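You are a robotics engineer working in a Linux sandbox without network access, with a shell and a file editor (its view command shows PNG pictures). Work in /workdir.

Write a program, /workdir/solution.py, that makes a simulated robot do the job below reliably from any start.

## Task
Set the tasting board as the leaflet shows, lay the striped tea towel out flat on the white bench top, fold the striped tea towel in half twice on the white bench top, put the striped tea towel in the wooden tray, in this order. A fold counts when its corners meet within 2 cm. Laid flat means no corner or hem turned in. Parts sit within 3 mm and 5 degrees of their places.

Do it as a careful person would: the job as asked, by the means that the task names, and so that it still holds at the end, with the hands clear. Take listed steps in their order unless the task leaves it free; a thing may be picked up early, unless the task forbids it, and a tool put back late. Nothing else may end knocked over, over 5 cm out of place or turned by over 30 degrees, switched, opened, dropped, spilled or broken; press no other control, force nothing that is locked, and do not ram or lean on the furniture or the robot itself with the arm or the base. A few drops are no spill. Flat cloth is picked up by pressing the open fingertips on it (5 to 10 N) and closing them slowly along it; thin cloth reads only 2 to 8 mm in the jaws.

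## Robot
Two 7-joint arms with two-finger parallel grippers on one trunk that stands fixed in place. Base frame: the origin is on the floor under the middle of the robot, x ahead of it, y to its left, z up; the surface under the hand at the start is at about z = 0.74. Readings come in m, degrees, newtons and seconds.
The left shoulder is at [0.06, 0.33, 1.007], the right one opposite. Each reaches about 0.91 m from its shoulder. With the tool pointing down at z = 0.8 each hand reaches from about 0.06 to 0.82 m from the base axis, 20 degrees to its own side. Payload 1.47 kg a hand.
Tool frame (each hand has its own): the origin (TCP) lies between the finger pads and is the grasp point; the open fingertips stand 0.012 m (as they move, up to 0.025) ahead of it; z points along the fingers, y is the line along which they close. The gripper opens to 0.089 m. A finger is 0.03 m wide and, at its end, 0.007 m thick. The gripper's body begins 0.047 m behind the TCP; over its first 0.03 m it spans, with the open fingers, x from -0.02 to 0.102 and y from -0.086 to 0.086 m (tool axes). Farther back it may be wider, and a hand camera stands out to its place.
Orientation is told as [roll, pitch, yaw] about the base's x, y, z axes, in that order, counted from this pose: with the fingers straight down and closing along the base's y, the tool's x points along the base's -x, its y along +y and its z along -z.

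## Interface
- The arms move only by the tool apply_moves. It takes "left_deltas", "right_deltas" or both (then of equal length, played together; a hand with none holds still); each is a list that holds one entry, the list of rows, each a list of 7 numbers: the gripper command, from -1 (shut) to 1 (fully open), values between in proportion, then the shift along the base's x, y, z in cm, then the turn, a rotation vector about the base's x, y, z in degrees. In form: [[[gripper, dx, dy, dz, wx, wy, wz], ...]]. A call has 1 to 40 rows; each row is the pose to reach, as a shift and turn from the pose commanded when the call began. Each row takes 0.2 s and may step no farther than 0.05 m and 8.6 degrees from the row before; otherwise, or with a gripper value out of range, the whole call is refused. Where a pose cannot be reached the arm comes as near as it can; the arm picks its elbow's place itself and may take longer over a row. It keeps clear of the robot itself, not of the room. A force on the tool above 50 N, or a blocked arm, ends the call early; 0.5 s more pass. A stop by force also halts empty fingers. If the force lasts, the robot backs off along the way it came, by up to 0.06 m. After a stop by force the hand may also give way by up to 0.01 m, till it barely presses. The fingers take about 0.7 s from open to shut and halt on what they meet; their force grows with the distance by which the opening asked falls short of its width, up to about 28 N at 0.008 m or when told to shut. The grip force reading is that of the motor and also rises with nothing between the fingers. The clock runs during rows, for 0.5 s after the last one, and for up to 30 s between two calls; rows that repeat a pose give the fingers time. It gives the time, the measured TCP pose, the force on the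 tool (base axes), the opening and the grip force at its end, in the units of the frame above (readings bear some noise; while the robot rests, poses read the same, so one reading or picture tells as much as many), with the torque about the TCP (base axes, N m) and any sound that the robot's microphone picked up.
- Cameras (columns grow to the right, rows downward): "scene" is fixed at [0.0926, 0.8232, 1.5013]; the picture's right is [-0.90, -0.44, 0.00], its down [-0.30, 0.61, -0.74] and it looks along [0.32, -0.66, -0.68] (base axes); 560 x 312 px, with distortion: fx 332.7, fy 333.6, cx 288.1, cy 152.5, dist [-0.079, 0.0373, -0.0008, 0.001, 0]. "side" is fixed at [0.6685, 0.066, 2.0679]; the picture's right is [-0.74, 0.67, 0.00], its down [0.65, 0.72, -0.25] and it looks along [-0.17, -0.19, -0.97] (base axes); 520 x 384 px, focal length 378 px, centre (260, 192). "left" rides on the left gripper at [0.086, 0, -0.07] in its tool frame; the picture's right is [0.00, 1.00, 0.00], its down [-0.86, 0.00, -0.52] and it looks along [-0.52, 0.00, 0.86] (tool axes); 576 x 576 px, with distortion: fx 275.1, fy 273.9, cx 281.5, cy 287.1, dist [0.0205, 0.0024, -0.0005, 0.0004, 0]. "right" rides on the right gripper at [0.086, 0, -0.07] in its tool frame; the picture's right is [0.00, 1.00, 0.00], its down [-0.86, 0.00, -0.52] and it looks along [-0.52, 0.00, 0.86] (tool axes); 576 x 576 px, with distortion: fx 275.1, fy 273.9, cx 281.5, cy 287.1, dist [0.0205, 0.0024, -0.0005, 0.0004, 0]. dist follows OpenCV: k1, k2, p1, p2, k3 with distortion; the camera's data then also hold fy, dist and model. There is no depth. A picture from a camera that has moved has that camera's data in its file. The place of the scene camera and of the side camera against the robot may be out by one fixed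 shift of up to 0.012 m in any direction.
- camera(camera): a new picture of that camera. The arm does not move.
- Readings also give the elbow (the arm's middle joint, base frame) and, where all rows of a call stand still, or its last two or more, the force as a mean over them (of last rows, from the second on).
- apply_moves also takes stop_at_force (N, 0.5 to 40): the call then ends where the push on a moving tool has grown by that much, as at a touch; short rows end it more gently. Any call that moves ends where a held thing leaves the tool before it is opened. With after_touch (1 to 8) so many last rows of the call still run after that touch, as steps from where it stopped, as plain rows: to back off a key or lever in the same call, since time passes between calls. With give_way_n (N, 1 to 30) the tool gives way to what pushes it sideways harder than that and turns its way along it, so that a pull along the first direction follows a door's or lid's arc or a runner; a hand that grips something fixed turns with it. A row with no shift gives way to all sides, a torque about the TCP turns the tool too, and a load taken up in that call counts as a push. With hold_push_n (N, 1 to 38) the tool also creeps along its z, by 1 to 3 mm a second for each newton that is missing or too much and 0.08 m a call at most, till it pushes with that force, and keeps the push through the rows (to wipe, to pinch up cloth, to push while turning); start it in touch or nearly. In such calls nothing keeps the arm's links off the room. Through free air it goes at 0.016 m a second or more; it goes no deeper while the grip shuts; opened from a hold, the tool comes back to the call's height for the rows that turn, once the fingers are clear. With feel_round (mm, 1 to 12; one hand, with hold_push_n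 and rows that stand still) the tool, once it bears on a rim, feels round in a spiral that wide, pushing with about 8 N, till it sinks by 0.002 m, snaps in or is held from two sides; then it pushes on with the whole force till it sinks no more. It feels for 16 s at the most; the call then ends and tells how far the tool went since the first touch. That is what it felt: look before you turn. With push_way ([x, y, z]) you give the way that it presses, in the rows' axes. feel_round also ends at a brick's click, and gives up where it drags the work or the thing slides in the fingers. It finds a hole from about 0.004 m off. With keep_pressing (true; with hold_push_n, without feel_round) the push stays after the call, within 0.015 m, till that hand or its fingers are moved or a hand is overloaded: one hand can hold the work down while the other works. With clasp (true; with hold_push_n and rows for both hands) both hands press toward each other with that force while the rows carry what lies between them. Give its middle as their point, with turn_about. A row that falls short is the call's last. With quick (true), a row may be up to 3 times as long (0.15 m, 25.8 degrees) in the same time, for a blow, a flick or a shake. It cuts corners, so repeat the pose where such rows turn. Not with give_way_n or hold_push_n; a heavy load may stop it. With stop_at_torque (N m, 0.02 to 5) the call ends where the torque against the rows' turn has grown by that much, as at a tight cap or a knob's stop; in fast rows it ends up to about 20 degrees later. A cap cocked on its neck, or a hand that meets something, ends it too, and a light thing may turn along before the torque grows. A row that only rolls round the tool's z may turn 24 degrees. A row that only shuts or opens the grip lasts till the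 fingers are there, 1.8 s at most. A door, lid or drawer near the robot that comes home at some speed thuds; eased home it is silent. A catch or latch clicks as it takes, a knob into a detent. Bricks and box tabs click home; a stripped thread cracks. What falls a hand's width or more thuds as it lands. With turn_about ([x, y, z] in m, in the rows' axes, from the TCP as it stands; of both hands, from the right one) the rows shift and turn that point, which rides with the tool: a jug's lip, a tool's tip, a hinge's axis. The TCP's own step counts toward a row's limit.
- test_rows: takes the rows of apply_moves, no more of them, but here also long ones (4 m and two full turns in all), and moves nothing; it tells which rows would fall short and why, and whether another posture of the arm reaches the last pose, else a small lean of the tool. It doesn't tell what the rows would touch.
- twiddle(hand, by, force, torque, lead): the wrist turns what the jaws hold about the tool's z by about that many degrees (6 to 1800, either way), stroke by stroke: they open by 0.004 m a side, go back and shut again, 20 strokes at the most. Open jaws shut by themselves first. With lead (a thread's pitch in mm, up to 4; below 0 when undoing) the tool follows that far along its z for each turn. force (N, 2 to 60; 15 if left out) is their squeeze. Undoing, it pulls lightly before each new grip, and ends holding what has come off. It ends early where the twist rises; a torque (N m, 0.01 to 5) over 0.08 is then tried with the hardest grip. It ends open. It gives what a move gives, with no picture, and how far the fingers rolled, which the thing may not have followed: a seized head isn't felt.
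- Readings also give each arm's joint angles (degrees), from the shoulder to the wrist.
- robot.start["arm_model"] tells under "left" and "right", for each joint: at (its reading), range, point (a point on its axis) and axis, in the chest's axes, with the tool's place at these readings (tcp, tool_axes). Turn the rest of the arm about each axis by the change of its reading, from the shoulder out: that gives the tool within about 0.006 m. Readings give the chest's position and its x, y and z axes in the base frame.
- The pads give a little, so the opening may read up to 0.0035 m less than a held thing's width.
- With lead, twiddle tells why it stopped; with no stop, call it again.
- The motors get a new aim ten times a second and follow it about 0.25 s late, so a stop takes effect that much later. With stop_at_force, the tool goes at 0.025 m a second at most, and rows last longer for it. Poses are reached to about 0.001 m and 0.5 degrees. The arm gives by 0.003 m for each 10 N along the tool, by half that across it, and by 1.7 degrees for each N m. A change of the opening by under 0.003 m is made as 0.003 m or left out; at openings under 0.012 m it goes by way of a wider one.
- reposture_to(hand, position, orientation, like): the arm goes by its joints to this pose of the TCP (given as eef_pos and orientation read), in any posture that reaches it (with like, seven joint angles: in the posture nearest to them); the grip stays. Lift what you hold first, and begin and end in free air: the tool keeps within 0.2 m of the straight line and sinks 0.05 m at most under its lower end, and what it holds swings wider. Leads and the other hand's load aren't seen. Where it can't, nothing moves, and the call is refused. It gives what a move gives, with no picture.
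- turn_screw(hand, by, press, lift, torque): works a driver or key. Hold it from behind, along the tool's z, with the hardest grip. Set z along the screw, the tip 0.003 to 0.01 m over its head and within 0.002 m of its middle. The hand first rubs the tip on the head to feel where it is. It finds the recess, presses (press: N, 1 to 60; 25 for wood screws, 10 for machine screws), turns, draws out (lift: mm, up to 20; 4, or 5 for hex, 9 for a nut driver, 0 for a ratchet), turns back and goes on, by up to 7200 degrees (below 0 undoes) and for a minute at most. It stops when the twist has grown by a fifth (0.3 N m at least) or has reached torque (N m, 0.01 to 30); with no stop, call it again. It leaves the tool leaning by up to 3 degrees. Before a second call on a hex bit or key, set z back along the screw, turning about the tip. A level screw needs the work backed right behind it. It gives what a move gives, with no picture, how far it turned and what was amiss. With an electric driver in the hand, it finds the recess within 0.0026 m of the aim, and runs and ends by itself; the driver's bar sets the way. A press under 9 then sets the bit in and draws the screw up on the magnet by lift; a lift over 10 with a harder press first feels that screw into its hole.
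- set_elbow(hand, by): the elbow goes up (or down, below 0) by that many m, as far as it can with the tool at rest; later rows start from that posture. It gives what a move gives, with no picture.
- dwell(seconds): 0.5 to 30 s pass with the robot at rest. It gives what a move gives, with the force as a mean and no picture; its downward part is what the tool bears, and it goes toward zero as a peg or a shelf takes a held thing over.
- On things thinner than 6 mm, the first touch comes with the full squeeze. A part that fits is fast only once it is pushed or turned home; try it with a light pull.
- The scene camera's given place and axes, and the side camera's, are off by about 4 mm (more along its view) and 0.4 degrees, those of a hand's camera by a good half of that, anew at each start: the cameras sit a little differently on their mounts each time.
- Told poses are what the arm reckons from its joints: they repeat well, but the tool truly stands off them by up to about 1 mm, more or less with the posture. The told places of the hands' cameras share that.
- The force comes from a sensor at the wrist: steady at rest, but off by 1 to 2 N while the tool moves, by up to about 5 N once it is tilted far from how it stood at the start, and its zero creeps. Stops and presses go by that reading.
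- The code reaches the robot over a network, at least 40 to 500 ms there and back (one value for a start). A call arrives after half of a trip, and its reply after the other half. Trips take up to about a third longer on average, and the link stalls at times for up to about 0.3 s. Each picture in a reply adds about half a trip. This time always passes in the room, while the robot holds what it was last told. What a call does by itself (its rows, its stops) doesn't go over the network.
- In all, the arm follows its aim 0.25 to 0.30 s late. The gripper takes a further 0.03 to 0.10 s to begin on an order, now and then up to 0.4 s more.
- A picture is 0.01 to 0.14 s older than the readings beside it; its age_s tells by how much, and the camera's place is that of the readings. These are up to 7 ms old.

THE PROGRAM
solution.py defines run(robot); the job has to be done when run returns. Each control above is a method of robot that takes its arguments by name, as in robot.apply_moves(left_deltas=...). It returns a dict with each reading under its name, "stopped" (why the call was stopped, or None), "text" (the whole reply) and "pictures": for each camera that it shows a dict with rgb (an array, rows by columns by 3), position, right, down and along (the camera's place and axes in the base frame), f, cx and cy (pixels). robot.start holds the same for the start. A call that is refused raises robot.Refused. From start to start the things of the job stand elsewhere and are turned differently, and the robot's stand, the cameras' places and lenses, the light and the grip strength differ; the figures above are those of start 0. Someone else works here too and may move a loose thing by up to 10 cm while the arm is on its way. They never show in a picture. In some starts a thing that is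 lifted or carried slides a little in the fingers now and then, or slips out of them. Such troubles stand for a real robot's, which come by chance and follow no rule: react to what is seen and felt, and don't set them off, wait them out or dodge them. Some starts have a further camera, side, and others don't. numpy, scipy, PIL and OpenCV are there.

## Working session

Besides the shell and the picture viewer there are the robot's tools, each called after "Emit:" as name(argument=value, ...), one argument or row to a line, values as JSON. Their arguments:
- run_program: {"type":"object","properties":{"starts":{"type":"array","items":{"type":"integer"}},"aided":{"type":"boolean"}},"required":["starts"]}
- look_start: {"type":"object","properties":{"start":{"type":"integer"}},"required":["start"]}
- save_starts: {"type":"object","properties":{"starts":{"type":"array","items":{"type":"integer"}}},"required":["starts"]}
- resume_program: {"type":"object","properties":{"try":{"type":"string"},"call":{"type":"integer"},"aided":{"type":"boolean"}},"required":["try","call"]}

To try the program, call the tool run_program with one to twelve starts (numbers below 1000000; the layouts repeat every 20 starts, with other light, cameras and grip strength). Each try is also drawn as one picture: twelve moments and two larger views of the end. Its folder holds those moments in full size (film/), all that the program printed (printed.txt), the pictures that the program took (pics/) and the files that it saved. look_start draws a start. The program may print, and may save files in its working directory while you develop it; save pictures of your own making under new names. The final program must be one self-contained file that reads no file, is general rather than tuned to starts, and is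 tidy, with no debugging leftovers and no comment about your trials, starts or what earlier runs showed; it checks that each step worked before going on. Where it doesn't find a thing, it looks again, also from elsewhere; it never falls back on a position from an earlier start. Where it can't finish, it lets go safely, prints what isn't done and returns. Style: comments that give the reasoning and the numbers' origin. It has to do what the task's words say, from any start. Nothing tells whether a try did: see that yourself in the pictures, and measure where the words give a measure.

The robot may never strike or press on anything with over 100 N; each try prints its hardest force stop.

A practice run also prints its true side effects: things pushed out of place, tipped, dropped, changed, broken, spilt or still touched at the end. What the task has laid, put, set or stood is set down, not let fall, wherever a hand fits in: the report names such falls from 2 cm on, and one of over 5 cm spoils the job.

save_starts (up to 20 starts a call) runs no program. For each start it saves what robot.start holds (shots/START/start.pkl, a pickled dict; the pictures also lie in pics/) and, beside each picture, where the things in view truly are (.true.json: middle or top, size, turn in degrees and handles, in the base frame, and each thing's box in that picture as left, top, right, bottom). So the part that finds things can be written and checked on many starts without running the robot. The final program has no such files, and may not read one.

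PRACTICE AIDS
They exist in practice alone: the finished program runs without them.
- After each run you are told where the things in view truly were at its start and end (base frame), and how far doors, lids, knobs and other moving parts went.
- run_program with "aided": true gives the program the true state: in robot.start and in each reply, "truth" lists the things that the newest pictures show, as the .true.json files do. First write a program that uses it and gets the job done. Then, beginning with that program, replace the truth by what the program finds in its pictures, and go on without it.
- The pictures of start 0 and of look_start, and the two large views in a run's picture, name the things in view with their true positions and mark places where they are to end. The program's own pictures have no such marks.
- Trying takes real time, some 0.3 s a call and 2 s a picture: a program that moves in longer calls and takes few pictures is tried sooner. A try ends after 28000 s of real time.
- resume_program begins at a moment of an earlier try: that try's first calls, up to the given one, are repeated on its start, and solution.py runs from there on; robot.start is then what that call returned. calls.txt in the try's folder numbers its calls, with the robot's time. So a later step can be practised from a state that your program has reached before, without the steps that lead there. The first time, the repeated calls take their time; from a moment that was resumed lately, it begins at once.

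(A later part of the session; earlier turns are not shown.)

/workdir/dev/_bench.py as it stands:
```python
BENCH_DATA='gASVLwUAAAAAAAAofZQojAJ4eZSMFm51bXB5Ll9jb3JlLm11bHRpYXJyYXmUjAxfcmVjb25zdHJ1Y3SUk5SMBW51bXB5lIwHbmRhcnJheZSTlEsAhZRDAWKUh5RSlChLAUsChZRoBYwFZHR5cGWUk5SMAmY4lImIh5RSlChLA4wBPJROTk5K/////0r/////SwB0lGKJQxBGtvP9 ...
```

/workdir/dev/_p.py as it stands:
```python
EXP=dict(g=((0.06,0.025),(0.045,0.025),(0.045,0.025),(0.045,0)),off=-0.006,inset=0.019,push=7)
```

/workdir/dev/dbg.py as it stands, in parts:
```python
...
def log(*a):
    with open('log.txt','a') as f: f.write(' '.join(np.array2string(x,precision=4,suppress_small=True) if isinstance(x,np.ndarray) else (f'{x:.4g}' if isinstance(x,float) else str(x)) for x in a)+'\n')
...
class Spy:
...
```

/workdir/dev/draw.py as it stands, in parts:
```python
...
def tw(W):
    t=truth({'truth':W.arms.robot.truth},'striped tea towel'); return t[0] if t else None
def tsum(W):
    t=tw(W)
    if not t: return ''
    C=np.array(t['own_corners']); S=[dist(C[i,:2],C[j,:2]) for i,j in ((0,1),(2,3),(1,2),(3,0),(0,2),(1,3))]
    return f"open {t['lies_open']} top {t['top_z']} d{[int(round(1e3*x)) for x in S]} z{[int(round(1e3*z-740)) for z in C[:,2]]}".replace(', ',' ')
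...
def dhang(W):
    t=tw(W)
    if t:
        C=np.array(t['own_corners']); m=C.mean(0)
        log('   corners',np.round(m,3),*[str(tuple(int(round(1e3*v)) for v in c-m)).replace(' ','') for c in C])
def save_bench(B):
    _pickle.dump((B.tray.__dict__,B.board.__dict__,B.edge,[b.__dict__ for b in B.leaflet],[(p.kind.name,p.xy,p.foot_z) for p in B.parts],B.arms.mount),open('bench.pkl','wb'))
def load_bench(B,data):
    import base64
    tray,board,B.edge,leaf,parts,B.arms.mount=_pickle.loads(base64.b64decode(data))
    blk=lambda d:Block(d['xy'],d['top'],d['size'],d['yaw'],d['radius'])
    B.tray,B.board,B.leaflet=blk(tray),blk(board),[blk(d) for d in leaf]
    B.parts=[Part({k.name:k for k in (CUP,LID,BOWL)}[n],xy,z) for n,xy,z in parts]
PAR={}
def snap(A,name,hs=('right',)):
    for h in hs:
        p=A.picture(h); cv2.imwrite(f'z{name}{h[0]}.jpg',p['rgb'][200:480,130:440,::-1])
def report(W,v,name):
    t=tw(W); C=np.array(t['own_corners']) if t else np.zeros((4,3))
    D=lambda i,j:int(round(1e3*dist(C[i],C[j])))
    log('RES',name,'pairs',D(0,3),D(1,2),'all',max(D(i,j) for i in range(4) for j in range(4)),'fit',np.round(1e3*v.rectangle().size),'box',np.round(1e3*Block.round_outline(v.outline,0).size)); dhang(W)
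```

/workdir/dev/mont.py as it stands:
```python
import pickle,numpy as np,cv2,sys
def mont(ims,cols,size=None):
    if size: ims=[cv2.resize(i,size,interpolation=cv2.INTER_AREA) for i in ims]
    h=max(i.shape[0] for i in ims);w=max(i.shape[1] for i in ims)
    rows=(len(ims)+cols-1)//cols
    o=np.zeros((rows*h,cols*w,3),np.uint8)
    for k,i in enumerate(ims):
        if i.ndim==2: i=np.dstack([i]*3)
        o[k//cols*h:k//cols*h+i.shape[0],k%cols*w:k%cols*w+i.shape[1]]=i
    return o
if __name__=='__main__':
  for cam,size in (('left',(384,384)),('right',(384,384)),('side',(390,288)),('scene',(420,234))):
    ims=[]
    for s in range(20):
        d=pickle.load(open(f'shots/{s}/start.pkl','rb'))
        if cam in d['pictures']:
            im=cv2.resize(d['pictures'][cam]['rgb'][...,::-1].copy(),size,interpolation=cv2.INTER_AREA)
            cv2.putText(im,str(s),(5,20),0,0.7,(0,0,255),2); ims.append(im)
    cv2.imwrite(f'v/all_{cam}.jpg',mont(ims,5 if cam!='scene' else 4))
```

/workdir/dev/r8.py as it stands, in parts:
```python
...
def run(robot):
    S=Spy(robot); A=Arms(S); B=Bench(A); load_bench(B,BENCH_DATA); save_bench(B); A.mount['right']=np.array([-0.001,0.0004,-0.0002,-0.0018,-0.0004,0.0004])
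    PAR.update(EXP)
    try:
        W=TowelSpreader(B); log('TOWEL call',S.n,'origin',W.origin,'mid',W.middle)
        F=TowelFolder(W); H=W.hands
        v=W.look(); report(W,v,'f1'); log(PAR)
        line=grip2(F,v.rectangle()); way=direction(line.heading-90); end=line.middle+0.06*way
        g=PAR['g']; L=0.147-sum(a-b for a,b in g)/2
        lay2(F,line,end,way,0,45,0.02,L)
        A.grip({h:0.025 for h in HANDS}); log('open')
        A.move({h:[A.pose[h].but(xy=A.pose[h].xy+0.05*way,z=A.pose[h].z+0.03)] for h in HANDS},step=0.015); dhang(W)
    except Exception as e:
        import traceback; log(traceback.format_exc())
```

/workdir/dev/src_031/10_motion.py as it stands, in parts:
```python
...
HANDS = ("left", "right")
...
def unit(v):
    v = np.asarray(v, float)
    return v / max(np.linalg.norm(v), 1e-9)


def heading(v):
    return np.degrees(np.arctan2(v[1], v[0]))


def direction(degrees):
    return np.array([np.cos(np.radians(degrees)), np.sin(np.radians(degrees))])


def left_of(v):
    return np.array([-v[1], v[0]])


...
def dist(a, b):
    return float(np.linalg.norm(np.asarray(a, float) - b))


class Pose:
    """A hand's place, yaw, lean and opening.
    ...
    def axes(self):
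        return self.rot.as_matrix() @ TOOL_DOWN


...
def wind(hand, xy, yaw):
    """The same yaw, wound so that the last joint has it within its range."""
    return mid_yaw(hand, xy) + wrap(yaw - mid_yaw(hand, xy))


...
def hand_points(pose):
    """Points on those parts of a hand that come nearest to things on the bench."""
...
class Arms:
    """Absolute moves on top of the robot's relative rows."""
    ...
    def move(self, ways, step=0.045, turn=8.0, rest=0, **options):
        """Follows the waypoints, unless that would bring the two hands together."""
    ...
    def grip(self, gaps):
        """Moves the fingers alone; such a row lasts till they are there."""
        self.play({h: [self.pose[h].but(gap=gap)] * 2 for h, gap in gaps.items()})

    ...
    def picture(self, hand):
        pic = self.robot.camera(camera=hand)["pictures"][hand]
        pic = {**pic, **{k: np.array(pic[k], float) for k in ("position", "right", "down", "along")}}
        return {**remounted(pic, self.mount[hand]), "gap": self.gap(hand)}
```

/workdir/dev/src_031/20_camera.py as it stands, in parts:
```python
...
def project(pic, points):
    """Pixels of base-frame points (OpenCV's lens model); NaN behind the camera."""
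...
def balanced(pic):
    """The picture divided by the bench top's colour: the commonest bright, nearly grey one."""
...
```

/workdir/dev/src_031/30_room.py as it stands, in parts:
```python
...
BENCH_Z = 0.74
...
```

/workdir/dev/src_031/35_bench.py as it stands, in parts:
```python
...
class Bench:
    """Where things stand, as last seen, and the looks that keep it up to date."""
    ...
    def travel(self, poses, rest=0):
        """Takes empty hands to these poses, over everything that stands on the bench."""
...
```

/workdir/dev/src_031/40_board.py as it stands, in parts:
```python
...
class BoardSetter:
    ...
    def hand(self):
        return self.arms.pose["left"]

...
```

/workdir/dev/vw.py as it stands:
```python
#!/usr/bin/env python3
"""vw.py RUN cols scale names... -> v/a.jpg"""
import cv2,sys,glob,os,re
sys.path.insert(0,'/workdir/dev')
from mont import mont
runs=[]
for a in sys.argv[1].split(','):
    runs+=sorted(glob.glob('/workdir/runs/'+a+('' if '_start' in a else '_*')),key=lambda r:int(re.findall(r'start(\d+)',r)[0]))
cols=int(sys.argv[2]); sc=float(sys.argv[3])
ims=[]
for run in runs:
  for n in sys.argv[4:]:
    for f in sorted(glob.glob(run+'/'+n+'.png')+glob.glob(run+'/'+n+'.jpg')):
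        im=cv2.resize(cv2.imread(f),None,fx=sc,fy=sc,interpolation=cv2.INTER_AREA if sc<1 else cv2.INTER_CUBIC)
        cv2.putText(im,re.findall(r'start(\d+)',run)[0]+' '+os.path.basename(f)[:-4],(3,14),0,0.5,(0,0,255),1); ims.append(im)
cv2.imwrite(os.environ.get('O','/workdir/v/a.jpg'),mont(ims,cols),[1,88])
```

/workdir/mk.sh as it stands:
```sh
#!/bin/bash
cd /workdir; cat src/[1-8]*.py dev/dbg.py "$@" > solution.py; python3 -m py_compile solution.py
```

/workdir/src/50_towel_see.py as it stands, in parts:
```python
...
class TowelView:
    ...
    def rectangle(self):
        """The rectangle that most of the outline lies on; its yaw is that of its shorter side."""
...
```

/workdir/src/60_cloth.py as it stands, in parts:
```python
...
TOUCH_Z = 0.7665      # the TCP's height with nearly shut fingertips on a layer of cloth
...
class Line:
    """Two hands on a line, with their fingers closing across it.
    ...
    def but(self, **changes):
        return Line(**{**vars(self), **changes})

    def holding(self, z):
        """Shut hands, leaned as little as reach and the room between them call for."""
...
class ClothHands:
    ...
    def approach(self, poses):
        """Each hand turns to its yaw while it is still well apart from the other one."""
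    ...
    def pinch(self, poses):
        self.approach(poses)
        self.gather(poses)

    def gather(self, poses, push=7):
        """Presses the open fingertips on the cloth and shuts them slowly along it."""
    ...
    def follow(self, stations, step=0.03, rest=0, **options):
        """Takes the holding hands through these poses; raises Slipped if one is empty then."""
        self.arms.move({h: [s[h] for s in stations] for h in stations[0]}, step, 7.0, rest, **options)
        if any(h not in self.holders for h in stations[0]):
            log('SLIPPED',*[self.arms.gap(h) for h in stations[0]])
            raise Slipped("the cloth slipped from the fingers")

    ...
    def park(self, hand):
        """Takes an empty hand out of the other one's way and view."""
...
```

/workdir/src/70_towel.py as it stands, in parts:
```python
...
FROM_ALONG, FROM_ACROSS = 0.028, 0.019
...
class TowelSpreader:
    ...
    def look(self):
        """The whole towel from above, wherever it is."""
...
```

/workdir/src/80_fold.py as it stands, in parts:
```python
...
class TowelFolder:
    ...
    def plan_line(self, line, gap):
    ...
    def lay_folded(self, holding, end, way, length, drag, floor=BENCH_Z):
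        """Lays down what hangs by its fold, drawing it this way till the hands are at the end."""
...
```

```bash
cd /workdir && grep -n -A14 "^FLAT" runs/032_start8/log.txt | cut -c1-150; grep -A22 "^mount" runs/032_start8/log.txt | cut -c1-170; sed -n '168,192p' runs/032_start8/calls.txt | cut -c1-100; cat src/20_camera.py
```

```text
220:FLAT 437.9 up=0.03 gapl=0.058 lmode=shut inside=0.035 roll=0 high=0.08 lean=0
221-  #170 442.5s/883 apply  r n15 [0.5164, -0.1911, 1.128] [-0.1, -0.3, 90.1] F[-0.21, -0.08, -0.23] g0.0884/0.0 J[27, 1, -10, 89, 0, 89, 106] 
222-  #171 camera right
223-view True [0.288 0.392]
224-  #172 447.1s/889 apply  r n15 [0.5468, -0.1506, 1.0775] [0.1, -0.3, -179.8] F[-0.31, -0.02, -0.23] g0.0884/0.0 J[25, 8, -5, 88, 0, 83, 19] 
225-  #173 camera right
226-view False [0.2884 0.3907]
227-  #174 451.7s/894 apply  r n15 [0.5167, -0.1102, 1.1278] [0.0, -0.2, -89.8] F[-0.27, -0.1, -0.08] g0.0884/0.0 J[23, 7, 2, 81, 0, 91, -64] 
228-  #175 camera right
229-view True [0.2875 0.3913]
230-mount [-0.001   0.0004 -0.0002 -0.0018 -0.0004  0.0004]
231-   corner errors (0, 2) (-3, 0) (0, -3) (5, -2)
232-  #176 457.8s/899 apply  r n23 [0.5327, -0.3338, 0.898] [0.1, 0.0, 95.6] F[-0.2, -0.3, -0.5] g0.0496/0.0 J[10, 5, -11, 122, 1, 52, 83] 
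233-  #177 461.7s/901 apply  l n15 [0.4966, 0.0355, 0.8975] [0.0, -0.3, 95.8] F[-0.9, 0.5, -0.8] g0.0499/0.0 J[13, 16, 22, 109, -7, 55, -44] 
234-  #178 464.2s/903 apply  l n8 [0.5027, -0.0242, 0.7759] [0.2, 0.0, 95.5] F[-0.9, 0.4, -0.9] g0.0499/0.1 J[21, 34, 19, 104, -16, 43, -35] r n8 [0.5
mount [ 0.      0.0013 -0.0013 -0.0041  0.0005  0.0005]
  #16 32.5s/33 apply  l n9 [0.4985, 0.3182, 0.8476] [0.1, -0.2, -91.6] F[0.32, 0.24, -0.34] g0.0887/0.1 J[-12, 4, 13, 133, -1, 42, 90] 
  #17 camera left
  #18 34.6s/35 apply  l n2 [0.4962, 0.3215, 0.8381] [0.1, -0.2, -91.6] F[0.0, 0.1, -0.1] g0.0748/0.0 J[-12, 5, 13, 134, -1, 40, 90] 
  #19 37.2s/37 apply {'stop_at_force': 4} l n7 [0.4966, 0.3219, 0.7979] [0.1, -0.1, -91.6] F[0.0, 0.1, 0.0] g0.0748/0.0 J[-11, 10, 12, 135, -3, 33, 92] 
  #20 38.9s/39 apply  l n2 [0.4968, 0.3219, 0.7984] [0.1, -0.2, -91.6] F[0.14, 0.17, -0.02] g0.056/20.1 J[-11, 10, 12, 135, -3, 33, 92] 
  #21 44.6s/45 apply  l n23 [0.5001, 0.0275, 0.8393] [0.0, -0.1, -90.2] F[0.06, -0.06, -1.11] g0.056/21.0 J[13, 22, 23, 111, -11, 47, 132] 
  #22 camera left
  #23 47.1s/49 apply  l n5 [0.5001, 0.0728, 0.8393] [0.1, -0.1, -90.1] F[0.1, 0.1, -1.0] g0.056/20.5 J[9, 18, 22, 117, -9, 45, 126] 
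  #24 49.2s/51 apply {'stop_at_force': 3} l n6 [0.5002, 0.0724, 0.8183] [0.1, -0.1, -90.2] F[0.1, 0.1, -1.0] g0.056/21.3 J[9, 20, 21, 118, -10, 42, 127] 
  #25 51.9s/56 apply {'stop_at_force': 3} l n14 [0.5009, 0.073, 0.809] [0.1, -0.1, -90.2] F[0.0, 0.2, 0.1] g0.056/21.1 J[10, 21, 20, 118, -11, 41, 128] stopped in row 9 (
touch 0
  #26 53.4s/58 apply  l n2 [0.4997, 0.0729, 0.8092] [0.1, -0.1, -90.2] F[0.05, 0.04, -0.11] g0.0705/0.1 J[10, 21, 21, 118, -11, 41, 128] 
  #27 55.5s/60 apply  l n6 [0.5004, 0.0727, 0.8643] [0.1, -0.1, -90.2] F[-0.05, 0.08, -0.12] g0.0884/0.1 J[9, 15, 22, 116, -7, 49, 125] 
  #28 camera left
PUT brewing cup True [-0.      0.0001] seat moved [-0.0003  0.0008]
      true [-0.0009  0.    ] foot 0.751 tilt 0
  #29 57.4s/63 apply  l n1 [0.5004, 0.0727, 0.8699] [0.1, -0.2, -90.2] F[-0.1, 0.6, -0.3] g0.0884/0.0 J[9, 15, 22, 116, -7, 50, 125] 
  #30 60.7s/66 apply  l n12 [0.432, 0.4183, 0.8331] [0.1, 0.0, -92.0] F[0.19, 0.07, -0.43] g0.0884/0.0 J[-13, -3, 0, 145, 0, 37, 74] 
  #31 camera left
  #32 62.7s/69 apply  l n2 [0.4326, 0.4193, 0.8233] [0.1, 0.0, -91.9] F[0.0, 0.2, -0.1] g0.0345/0.1 J[-13, -1, 0, 145, 0, 35, 74] 
  #33 65.4s/73 apply {'stop_at_force': 4} l n7 [0.4329, 0.4187, 0.7829] [0.0, 0.1, -91.9] F[0.2, 0.1, -0.2] g0.0345/0.0 J[-13, 4, 0, 147, 0, 28, 74] 
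  #34 67.1s/76 apply  l n2 [0.4331, 0.4188, 0.7832] [0.0, 0.1, -91.9] F[0.28, 0.13, -0.01] g0.0168/20.7 J[-13, 4, 0, 146, 0, 28, 74] 
--
mount [-0.001   0.0004 -0.0002 -0.0018 -0.0004  0.0004]
   corner errors (0, 2) (-3, 0) (0, -3) (5, -2)
  #176 457.8s/899 apply  r n23 [0.5327, -0.3338, 0.898] [0.1, 0.0, 95.6] F[-0.2, -0.3, -0.5] g0.0496/0.0 J[10, 5, -11, 122, 1, 52, 83] 
  #177 461.7s/901 apply  l n15 [0.4966, 0.0355, 0.8975] [0.0, -0.3, 95.8] F[-0.9, 0.5, -0.8] g0.0499/0.0 J[13, 16, 22, 109, -7, 55, -44] 
  #178 464.2s/903 apply  l n8 [0.5027, -0.0242, 0.7759] [0.2, 0.0, 95.5] F[-0.9, 0.4, -0.9] g0.0499/0.1 J[21, 34, 19, 104, -16, 43, -35] r n8 [0.5268, -0.2739, 0.7761] [0
  #179 473.4s/936 apply {'hold_push_n': 7} l n12 [0.5036, -0.0262, 0.7657] [-0.1, 0.0, 95.3] F[-2.6, 0.3, 7.3] g0.0029/4.5 J[21, 36, 19, 104, -16, 42, -34] r n12 [0.5282,
pinched 0.0029 0.0029
  #180 476.6s/950 apply  l n11 [0.5028, -0.0221, 0.9806] [0.2, -0.1, 95.8] F[-0.8, 0.4, -1.1] g0.0029/4.2 J[18, 19, 24, 91, -8, 71, -40] r n11 [0.5257, -0.2747, 0.9803] [
  #181 480.5s/965 apply  l n15 [0.4594, 0.0382, 0.9702] [0.0, 0.1, 150.0] F[-0.77, 0.35, -1.11] g0.0029/3.9 J[18, 4, 18, 110, -1, 64, 7] r n15 [0.6766, -0.0862, 0.9703] [
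   corners [ 0.573 -0.018  0.766] (-109,94,4) (127,-66,-1) (116,-92,-2) (-132,64,-3)
  #182 484.8s/979 apply  l n17 [0.3457, -0.1585, 0.7737] [-0.2, -0.1, 150.1] F[-0.9, 0.5, -0.8] g0.0029/4.3 J[41, 35, 20, 104, -17, 43, 41] r n17 [0.5631, -0.283, 0.7735]
   corners [ 0.542 -0.064  0.746] (-127,76,1) (129,-71,4) (127,-77,-1) (-128,72,-3)
  #183 486.5s/982 apply  l n2 [0.3457, -0.1582, 0.7738] [-0.1, -0.1, 150.1] F[-1.03, 0.44, -0.95] g0.0348/0.1 J[41, 35, 20, 104, -17, 43, 40] r n2 [0.5631, -0.2827, 0.773
  #184 488.2s/984 apply  l n4 [0.3459, -0.1584, 0.8136] [-0.1, 0.0, 150.1] F[-0.8, 0.3, -1.0] g0.0348/0.0 J[40, 30, 21, 104, -14, 48, 39] r n4 [0.5626, -0.2827, 0.8139] [
  #185 489.8s/985 apply  l n3 [0.3461, -0.1584, 0.8706] [0.0, 0.0, 150.1] F[-1.1, 0.2, -1.1] g0.0348/0.0 J[39, 25, 23, 101, -12, 55, 37] r n3 [0.5629, -0.283, 0.8695] [-0
  #186 491.3s/986 apply  l n3 [0.2844, -0.1225, 0.9198] [0.0, 0.0, 150.1] F[-0.8, 0.4, -1.1] g0.0348/0.0 J[38, 10, 27, 113, -5, 57, 37] 
  #187 495.6s/989 apply  l n17 [0.3298, 0.5509, 1.02] [-0.2, -0.1, -159.9] F[-0.9, 0.5, -0.9] g0.0887/0.1 J[-1, -30, -30, 132, -15, 75, -4] 
  #188 498.5s/991 apply  r n10 [0.5568, -0.1712, 1.1402] [-0.1, 0.0, 179.6] F[-0.48, -0.17, 0.1] g0.0887/0.1 J[16, 11, 1, 74, 0, 94, 18] 
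  #189 camera right
LOOK 9 call 189 open 0.51 top 0.755 d[294 295 6 4 296 294] z[7 10 5 3] area 0.05702 
RES f1 pairs 6 8 all 296 fit [196. 292.] box [200. 296.]
   corners [ 0.542 -0.064  0.746] (-126,76,1) (129,-71,4) (127,-77,-1) (-128,72,-3)
  #190 503.4s/995 apply  r n16 [0.4231, -0.2648, 0.9001] [0.1, 0.1, 60.2] F[-0.2, 0.0, 0.1] g0.0577/0.0 J[7, -14, 2, 143, 0, 50, 129] 
168 437.9 s apply_moves
169 438.3 s camera
170 442.5 s apply_moves
171 442.8 s camera
172 447.1 s apply_moves
173 447.4 s camera
174 451.7 s apply_moves
175 452.0 s camera
176 457.8 s apply_moves
177 461.7 s apply_moves
178 464.2 s apply_moves
179 473.4 s apply_moves
180 476.6 s apply_moves
181 480.5 s apply_moves
182 484.8 s apply_moves
183 486.5 s apply_moves
184 488.2 s apply_moves
185 489.8 s apply_moves
186 491.3 s apply_moves
187 495.6 s apply_moves
188 498.5 s apply_moves
189 498.9 s camera
190 503.4 s apply_moves
191 507.5 s apply_moves
192 510.0 s apply_moves


# ---------------------------------------------------------------------------- pictures

def project(pic, points):
    """Pixels of base-frame points (OpenCV's lens model); NaN behind the camera."""
    d = np.asarray(points, float) - pic["position"]
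    depth = d @ pic["along"]
    depth = np.where(depth > 1e-3, depth, np.nan)
    x, y = (d @ pic["right"]) / depth, (d @ pic["down"]) / depth
    if pic.get("dist") is not None:
        k1, k2, p1, p2, k3 = pic["dist"]
        r2 = x * x + y * y
        gain = 1 + r2 * (k1 + r2 * (k2 + r2 * k3))
        x, y = (x * gain + 2 * p1 * x * y + p2 * (r2 + 2 * x * x),
                y * gain + p1 * (r2 + 2 * y * y) + 2 * p2 * x * y)
    return np.stack([pic["cx"] + pic["f"] * x, pic["cy"] + pic.get("fy", pic["f"]) * y], -1)


def camera_axes(pic):
    return np.column_stack([pic["right"], pic["down"], pic["along"]])


def remounted(pic, mount):
    """The picture with its camera shifted (m) and turned (rad) by mount, in its own axes."""
    right, down, along = (camera_axes(pic) @ Rotation.from_rotvec(mount[3:]).as_matrix()).T
    return {**pic, "position": pic["position"] + camera_axes(pic) @ mount[:3],
            "right": right, "down": down, "along": along}


def fit_mount(views, z):
    """How the camera sits on its mount, and where some spots at height z truly are.

    Each view is a picture and where it puts the spots; the right mount makes the views agree.
    """
    def places(mount):
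        for pic, spots in views:
            true = remounted(pic, mount)
            rays = np.column_stack([spots, np.full(len(spots), z)]) - pic["position"]
            rays = rays @ camera_axes(pic) @ camera_axes(true).T
            yield true["position"][:2] + rays[:, :2] * (z - true["position"][2]) / rays[:, 2:]

    def disagreement(mount):
        seen = np.array(list(places(mount)))
        # Spots are good to 0.4 mm; the mount is said to be off by 2.5 mm and 0.25 degrees.
        return np.concatenate([(seen - seen.mean(0)).ravel() / 0.0004,
                               mount[:3] / 0.0025, mount[3:] / np.radians(0.25)])

    mount = least_squares(disagreement, np.zeros(6), x_scale=0.002, loss="soft_l1").x
    return mount, np.mean(list(places(mount)), 0)


def unobstructed(pic, uv):
    """Pixels of a hand camera that its fingers, what they hold and the gripper leave free."""
    u, v = uv[..., 0], uv[..., 1]
    if pic["gap"] > 0.08:
        free = (v < 330) | ((u > 192) & (u < 374) & (v < 495))
    else:
        free = v < 296
    return free & (u > 1) & (u < 574) & (v > 1)


class Plan:
    """A hand camera's picture redrawn as seen from straight above, true to scale at height z.

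    Rows run along x and columns along y. The colours are divided by the bench top's, which
    takes out the light and the colour cast.
    """

    def __init__(self, pic, z, centre=None, reach=0.45, cell=0.001):
        if centre is None:
            centre = pic["position"][:2] + 0.12 * unit(pic["along"][:2])
        self.pic, self.z, self.cell = pic, z, cell
        self.low = np.asarray(centre, float) - reach
        xs, ys = (np.arange(a, a + 2 * r, cell) for a, r in zip(self.low, np.broadcast_to(reach, 2)))
        self.xy = np.stack(np.meshgrid(xs, ys, indexing="ij"), -1)
        uv = project(pic, np.dstack([self.xy, np.full(self.xy.shape[:2], z)]))
        uv = np.nan_to_num(uv, nan=-9.0).astype(np.float32)
        self.seen = unobstructed(pic, uv)
        self.colour = cv2.remap(balanced(pic), uv[..., 0], uv[..., 1], cv2.INTER_LINEAR,
                                borderMode=cv2.BORDER_REPLICATE)

    def sample(self, image, xy):
        """The image's values at base-frame places, from the nearest cell."""
        index = np.rint((np.asarray(xy) - self.low) / self.cell).astype(int)
        return image[np.clip(index[..., 0], 0, image.shape[0] - 1),
                     np.clip(index[..., 1], 0, image.shape[1] - 1)]

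    def disc(self, diameter):
        size = 2 * int(diameter / self.cell / 2) + 1
        return cv2.getStructuringElement(cv2.MORPH_ELLIPSE, (size, size))

    def closed(self, mask, diameter):
        return cv2.morphologyEx(mask.astype(np.uint8), cv2.MORPH_CLOSE, self.disc(diameter)) > 0

    def opened(self, mask, diameter):
        return cv2.morphologyEx(mask.astype(np.uint8), cv2.MORPH_OPEN, self.disc(diameter)) > 0

    def outlines(self, mask):
        """Each blob's outline in base-frame metres, the largest blob first."""
        found, _ = cv2.findContours(mask.astype(np.uint8), cv2.RETR_EXTERNAL, cv2.CHAIN_APPROX_NONE)
        found = sorted(found, key=cv2.contourArea, reverse=True)
        return [self.low + self.cell * c[:, 0, ::-1] for c in found]

    def filled(self, outline):
        mask = np.zeros(self.seen.shape, np.uint8)
        cells = np.rint((outline - self.low) / self.cell).astype(np.int32)[:, ::-1]
        return cv2.fillPoly(mask, [np.ascontiguousarray(cells)], 1) > 0

    def shows_all(self, outline):
        """Whether the picture shows some 5 mm all round this outline."""
        round_it = outline[:, None] + 0.005 * np.array([[1, 0], [-1, 0], [0, 1], [0, -1]])
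        inside = (round_it > self.low).all() and (round_it < self.xy[-1, -1]).all()
        return bool(inside and self.sample(self.seen, round_it).all())


def balanced(pic):
    """The picture divided by the bench top's colour: the commonest bright, nearly grey one."""
    if "balanced" not in pic:
        rgb = pic["rgb"].astype(np.float32) + 1.0
        pixels = rgb[:296:3, ::3].reshape(-1, 3)
        tint = pixels[:, 2] / pixels[:, 0]
        grey = pixels[(tint > 0.62) & (tint < 1.25)]
        grey = grey if len(grey) > 500 else pixels
        bright = grey[grey.sum(1) >= np.percentile(grey.sum(1), 55)]
        pic["balanced"] = rgb / np.median(bright, axis=0)
    return pic["balanced"]


def area_of(outline):
    return cv2.contourArea(outline.astype(np.float32))
```

```bash
cd /workdir && cat > dev/r9.py <<'E'
def tipped(line,tip,up,way,roll):
    out={}
    for h,p in line.but(middle=tip).holding(TOUCH_Z+up).items():
        p=p.but(lean=p.lean-roll*way); p=p.but(xy=p.xy+0.025*np.sin(np.radians(roll))*way)
        out[h]=p.but(z=p.z+BENCH_Z+0.002+up-hand_points(p.but(gap=0.004))[:,2].min())
    return out
def edge_at(A,hand,spot,out,name):
    pic=A.picture(hand); s=np.arange(-0.04,0.025,0.00025); u=np.arange(-0.06,0.06,0.00025)
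    P=spot+s[:,None,None]*out+u[None,:,None]*left_of(out)
    uv=project(pic,np.dstack([P,np.full(P.shape[:2],BENCH_Z+0.002)])).astype(np.float32)
    c=cv2.remap(balanced(pic),uv[...,0],uv[...,1],cv2.INTER_LINEAR)
    cv2.imwrite(f'z{name}.jpg',np.clip(c[::-1,:,::-1]*220,0,255).astype(np.uint8))
    blue=c[...,2]>1.45*c[...,0]; ok=(blue[:60].mean(0)>0.9)&(abs(u)<0.032)
    e=s[len(s)-1-np.argmax(blue[::-1],0)][ok]; log('edge',hand[0],np.percentile(e,(10,50,90))); return np.median(e)
def fold1(F,off):
    C=np.array(tw(F.spreader)['own_corners'])[:,:2]; m=C.mean(0); corners=np.array(sorted(C,key=lambda c:heading(c-m)))
    near_right, far_right, far_left, near_left = corners
    left, right = (near_left + far_left) / 2, (near_right + far_right) / 2
    line = Line((left + right) / 2-off*left_of(unit(left-right)), heading(left - right), dist(left, right) - 2 * FROM_ACROSS, dict.fromkeys(HANDS, 0.0))
    F.hands.pinch(F.plan_line(line, PAR['gap1'])); snap(F.arms,'0',('left',))
    F.hands.follow([line.holding(0.82), line.holding(0.985)], step=0.025, rest=1); log('hang1'); dhang(F)
    line = line.but(heading=150.0); way = direction(line.heading + 90.0)
    F.lay_folded(lambda xy, z: line.but(middle=xy).holding(z), F.spreader.origin + (0.18, 0.21) + 0.085 * way, way, 0.197+off, 0.0)
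def grip2(F,shape):
    A,H=F.arms,F.hands; P=PAR
    along=shape.axes[0]*np.sign(shape.axes[0,0]); hem=shape.xy+shape.size[0]/2*along; spine=shape.xy-shape.size[0]/2*along
    H.park('right'); yaw=wind('left',hem,heading(along)+180)
    F.bench.travel({'left':Pose(hem-0.075*along,0.86,yaw,gap=P['gap2'])},rest=2)
    hem=hem+edge_at(A,'left',hem,along,'e')*along
    a,b=hem+(0.015-P['ov'])*along,spine-(0.015-P['ovr'])*along
    line=Line((a+b)/2,heading(along),dist(a,b),{"left":180.0,"right":0.0})
    poses=F.plan_line(line,P['gap2']); log('leans',poses['left'].lean,poses['right'].lean); H.approach(poses); snap(A,'1',('left',))
    H.gather(poses); dhang(F.spreader); snap(A,'2',HANDS)
    H.follow([line.holding(0.82),line.holding(0.915)],step=0.02,rest=1); log('up'); dhang(F.spreader)
    return line
def lay2(F,line,end,way,roll,brush,L=0.122,low=0.006,drag=0.01):
    H=F.hands; x0=drag+L-0.03
    H.follow([tipped(line,end-(x0+brush)*way,L+0.015,way,0)],step=0.025,rest=3); log('hang'); dhang(F.spreader)
    H.follow([tipped(line,end-x0*way,L-0.03,way,0)],step=0.015); log('brushed'); dhang(F.spreader)
    H.follow([tipped(line,end-b*way,u,way,r) for b,u,r in ((drag+0.025,0.03,0.8*roll),(drag,low,roll),(0,low,roll))],step=0.02,rest=1); log('lay',roll,drag); dhang(F.spreader)
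def run(robot):
    S=Spy(robot); A=Arms(S); B=Bench(A); load_bench(B,BENCH_DATA); save_bench(B); A.mount['right']=np.array([-0.001,0.0004,-0.0002,-0.0018,-0.0004,0.0004])
    PAR.update(low=0.007,open=0.035,gap1=0.05,gap2=0.05,ov=0.006,ovr=0.012); PAR.update(EXP)
    try:
        W=TowelSpreader(B); log('TOWEL call',S.n,'origin',W.origin,'mid',W.middle)
        F=TowelFolder(W); H=W.hands
        if PAR.get('off1') is not None: fold1(F,PAR['off1'])
        v=W.look(); report(W,v,'f1'); log(PAR)
        line=grip2(F,v.rectangle()).but(heading=90.0); way=direction(0); end=W.origin+(0.3,0.19)
        lay2(F,line,end,way,30,0.1)
        A.grip({h:0.02 for h in HANDS}); log('open')
        A.move({h:[A.pose[h].but(xy=A.pose[h].xy+0.03*way,z=A.pose[h].z+0.02),A.pose[h].but(xy=A.pose[h].xy+0.03*way,z=A.pose[h].z+0.08)] for h in HANDS},step=0.015)
        A.move({h:A.pose[h].but(lean=(0,0),z=0.9) for h in HANDS})
        v=W.look(); report(W,v,'f2')
    except Exception as e:
        import traceback; log(traceback.format_exc())
E
echo "EXP=dict(off1=0.006)" > dev/_p.py
./mk.sh dev/draw.py dev/_bench.py dev/_p.py dev/r9.py
```

```text
(no output)
```

Emit:
resume_program(
  try="032_start8",
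  call=175,
  aided=true,
)

```text
start 8: the program ran to its end; ended at 557 s after 38 calls; force stops 0; side effects: none; picture: runs/044_start8/film.png
truly, at the start (base frame, m): tasting board middle [0.524, 0.118, 0.749], turned 106.0 degrees; brewing cup middle [0.497, 0.322, 0.768], turned -82.0 degrees; china lid middle [0.433, 0.419, 0.754], turned 178.0 degrees; tasting bowl middle [0.361, 0.05, 0.759], turned -70.0 degrees; tasting bowl middle [0.383, 0.283, 0.759], turned 55.0 degrees; tasting bowl middle [0.608, 0.324, 0.759], turned -44.0 degrees; striped tea towel middle [0.513, -0.127, 0.759], its own corners [[0.415, -0.148, 0.741], [0.499, -0.173, 0.741], [0.575, -0.02, 0.742], [0.468, -0.05, 0.741]], 21% lying open; white bench top top [0.646, -0.11, 0.74], turned -90.0 degrees; towel tray top [0.486, -0.47, 0.745], turned -90.0 degrees; leaflet middle [0.84, 0.258, 0.873], turned -93.0 degrees
truly, at the end (base frame, m): tasting board middle [0.523, 0.118, 0.749], turned 106.0 degrees; brewing cup middle [0.499, 0.073, 0.779], turned -79.0 degrees; china lid middle [0.499, 0.073, 0.814], turned -180.0 degrees; tasting bowl middle [0.546, 0.162, 0.771], turned -46.0 degrees; tasting bowl middle [0.567, 0.093, 0.771], turned -178.0 degrees; tasting bowl middle [0.479, 0.142, 0.771], turned 45.0 degrees; striped tea towel middle [0.51, -0.179, 0.752], its own corners [[0.455, -0.067, 0.755], [0.483, -0.087, 0.741], [0.519, -0.125, 0.742], [0.399, -0.128, 0.742]], 30% lying open; white bench top top [0.646, -0.11, 0.74], turned -90.0 degrees; towel tray top [0.486, -0.47, 0.745], turned -90.0 degrees
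```

```bash
cd /workdir; grep -A1 "hang1\|^pinched\|^edge\|^leans" runs/044*/log.txt | cut -c1-150 | grep -v "^--\|#"; python3 dev/fa.py 044 | cut -c1-200; tail -2 runs/044*/log.txt | cut -c1-200; python3 dev/vw.py 044 5 1.0 'z*'
```

```text
pinched 0.0029 0.0029
hang1
   corners [ 0.523 -0.148  0.776] (5,146,2) (24,-142,0) (2,-146,-1) (-32,144,-3)
edge l [0.0008 0.001  0.0013]
leans [-0. -0.] [0. 0.]
pinched 0.0023 0.0032
   corners [ 0.546 -0.072  0.746] (-112,73,2) (111,-65,3) (118,-76,-2) (-116,69,-4)
044_start8
  f1        148,  0       146, -0      -148, -3      -146,  3     (order: bottom..top)
   moved    -12, -7,  0     1,-12,  0    21,  0,  0    20, -1,  0  {'low': 0.007, 'open': 0.035, 'gap1': 0.05, 'gap2': 0.05, 'o edge l [0.0008 0.001  0.0013] leans [-0. -0.] [0. 0.] pinched 0.0023 0.0
   rel       31, 26,  8    67,-25, -8   -63,-25, -8   -35, 25,  9  up
   rel       -4, 25,  5    84, 11, -5   -20,-27, -4   -60, -9,  5  hang
   rel       -2, 17, -2    73,  7,  0   -31,-34,  2   -40,  9,  0  brushed
   rel        9, 23, -4    59,  7, -3   -44,-56, -3   -24, 25, 11  lay 30 0.01
   rel        9, 22, -4    59,  7, -3   -43,-55, -3   -25, 26, 10  open RES f2 pairs 84 52 all 120 fit [174. 195.] box [190. 214.]
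RES f2 pairs 84 52 all 120 fit [174. 195.] box [190. 214.]
   corners [ 0.464 -0.102  0.745] (-9,35,10) (19,15,-4) (55,-23,-3) (-65,-26,-3)
```

View /workdir/v/a.jpg

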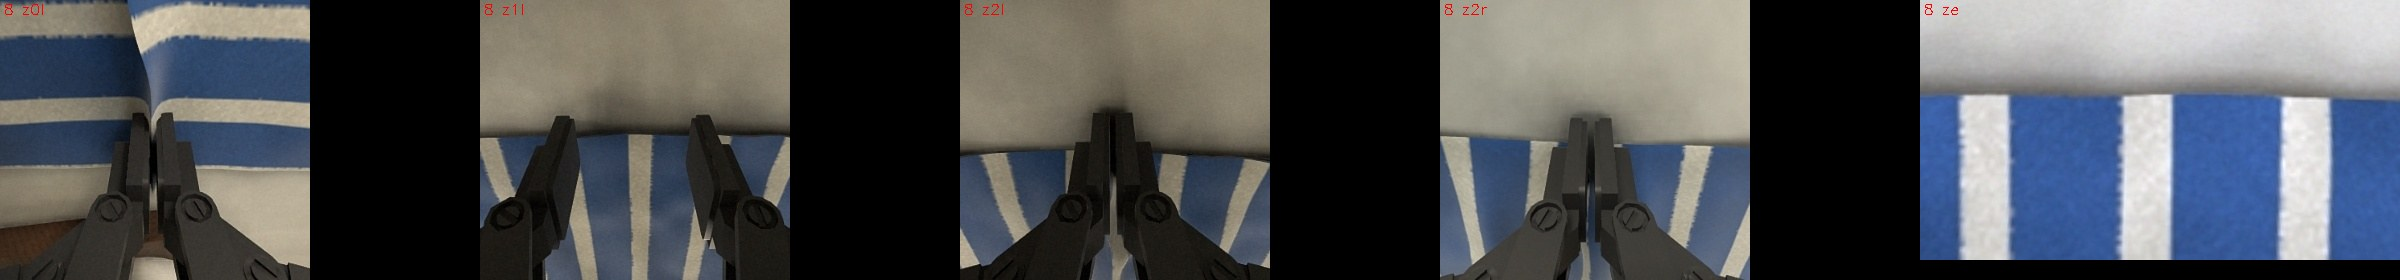

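```bash
cd /workdir && python3 - <<'E'
t=open('dev/r9.py').read()
a=t.index('def grip2'); b=t.index('def lay2')
t=t[:a]+'''def grip2(F,shape):
    A,H=F.arms,F.hands; P=PAR
    along=shape.axes[0]*np.sign(shape.axes[0,0]); hem=shape.xy+shape.size[0]/2*along; spine=shape.xy-shape.size[0]/2*along
    H.park('right'); yaw=wind('left',hem,heading(along)+180)
    over=Pose(hem-0.075*along,0.86,yaw,gap=P['gap2'])
    F.bench.travel({'left':over},rest=2)
    hem=hem+edge_at(A,'left',hem,along,'e0')*along
    p=Pose(hem+(0.015-P['ov1'])*along,TOUCH_Z,yaw,gap=P['gap1u'])
    A.move({'left':[p.but(z=0.82),p.but(z=p.z+0.008)]},step=0.025,rest=1); H.gather({'left':p}); dhang(F)
    p=A.pose['left']; q=p.but(xy=p.xy-P['d']*along)
    A.move({'left':[p.but(z=p.z+P['up']),q.but(z=p.z+P['up']),q.but(z=p.z+0.006)]},step=0.01); log('back'); dhang(F); snap(A,'0',('left',))
    A.grip({'left':0.03}); q=A.pose['left']
    A.move({'left':[q.but(xy=q.xy+0.012*along,z=q.z+0.01),q.but(xy=q.xy+0.012*along,z=0.83),over]},step=0.025,rest=2); log('let go'); dhang(F)
    hem=hem+edge_at(A,'left',hem,along,'e1')*along
    a,b=hem+(0.015-P['ov'])*along,spine-(0.015-P['ovr'])*along
    line=Line((a+b)/2,heading(along),dist(a,b),{"left":180.0,"right":0.0})
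    poses=F.plan_line(line,P['gap2']); log('leans',poses['left'].lean,poses['right'].lean); A.move({'left':poses['left'].but(z=0.86)}); H.approach(poses); snap(A,'1',('left',))
    H.gather(poses); dhang(F.spreader); snap(A,'2',('left',))
    H.follow([line.holding(0.82),line.holding(0.915)],step=0.02,rest=1); log('up'); dhang(F.spreader); snap(A,'3',('left',))
    return line
'''+t[b:]
open('dev/r9.py','w').write(t)
E
echo "EXP=dict(ov1=0.006,gap1u=0.048,d=0.02,up=0.012)" > dev/_p.py
./mk.sh dev/draw.py dev/_bench.py dev/_p.py dev/r9.py
```

```text
(no output)
```

Emit:
resume_program(
  try="032_start8",
  call=189,
  aided=true,
)

```text
start 8: the program ran to its end; ended at 574 s after 33 calls; force stops 0; side effects: none; picture: runs/045_start8/film.png
truly, at the start (base frame, m): tasting board middle [0.524, 0.118, 0.749], turned 106.0 degrees; brewing cup middle [0.497, 0.322, 0.768], turned -82.0 degrees; china lid middle [0.433, 0.419, 0.754], turned 178.0 degrees; tasting bowl middle [0.361, 0.05, 0.759], turned -70.0 degrees; tasting bowl middle [0.383, 0.283, 0.759], turned 55.0 degrees; tasting bowl middle [0.608, 0.324, 0.759], turned -44.0 degrees; striped tea towel middle [0.513, -0.127, 0.759], its own corners [[0.415, -0.148, 0.741], [0.499, -0.173, 0.741], [0.575, -0.02, 0.742], [0.468, -0.05, 0.741]], 21% lying open; white bench top top [0.646, -0.11, 0.74], turned -90.0 degrees; towel tray top [0.486, -0.47, 0.745], turned -90.0 degrees; leaflet middle [0.84, 0.258, 0.873], turned -93.0 degrees
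truly, at the end (base frame, m): tasting board middle [0.523, 0.118, 0.749], turned 106.0 degrees; brewing cup middle [0.499, 0.073, 0.779], turned -79.0 degrees; china lid middle [0.499, 0.073, 0.814], turned -180.0 degrees; tasting bowl middle [0.546, 0.162, 0.771], turned -46.0 degrees; tasting bowl middle [0.567, 0.093, 0.771], turned -178.0 degrees; tasting bowl middle [0.479, 0.142, 0.771], turned 45.0 degrees; striped tea towel middle [0.536, -0.154, 0.746], its own corners [[0.465, -0.058, 0.756], [0.531, -0.071, 0.741], [0.471, -0.059, 0.741], [0.467, -0.058, 0.747]], 27% lying open; white bench top top [0.646, -0.11, 0.74], turned -90.0 degrees; towel tray top [0.486, -0.47, 0.745], turned -90.0 degrees
```

```bash
cd /workdir; python3 dev/fa.py 045 | cut -c1-90,200-300; grep "^edge\|^pinched" runs/045*/log.txt; tail -2 runs/045*/log.txt | cut -c1-200; python3 dev/vw.py 045 3 1.0 'z*'
```

```text
045_start8
  f1        147,  3       148, -3      -147, -2      -148,  2     (order: bottom..top)
   moved    -31, 16, -2   -13,  9,  0    21, 15, -1    22, 15,  1  {'low': 0.007, 'open': 
   moved    -43, 14, -2   -20,  9, -1    23, 12,  0    23, 14, -1  back
   moved    -29, 11, -2   -10,  3,  0    12,  7, -1    12,  7,  3  let go
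   moved    -45, 12, -2   -30,  9,  0    35, 10,  0    35, 10,  0  edge l [-0.012  -0.011 
   rel       18,  4, 12     8,  1, -6    -0, -1, -6   -25, -3, -0  up
   rel       16, 11, 12     7,  6, -6     1,  1, -6   -24,-19, -0  hang
   rel       56, 18, -4   -13, -4, -4   -17, -5, -1   -26, -9,  8  brushed
   rel       45, 16, -6   -13, -3, -6   -16, -5, -0   -17, -8, 13  lay 30 0.01
   rel       46, 16, -5   -12, -4, -5   -16, -6,  1   -18, -7, 10  open RES f2 pairs 9 61 
edge l [0.0005 0.0008 0.001 ]
pinched 0.0029
edge l [-0.012  -0.011  -0.0077]
pinched 0.0041 0.0041
RES f2 pairs 9 61 all 69 fit [140. 198.] box [150. 211.]
   corners [ 0.484 -0.062  0.746] (-19,3,10) (47,-9,-5) (-13,3,-5) (-17,3,1)
```

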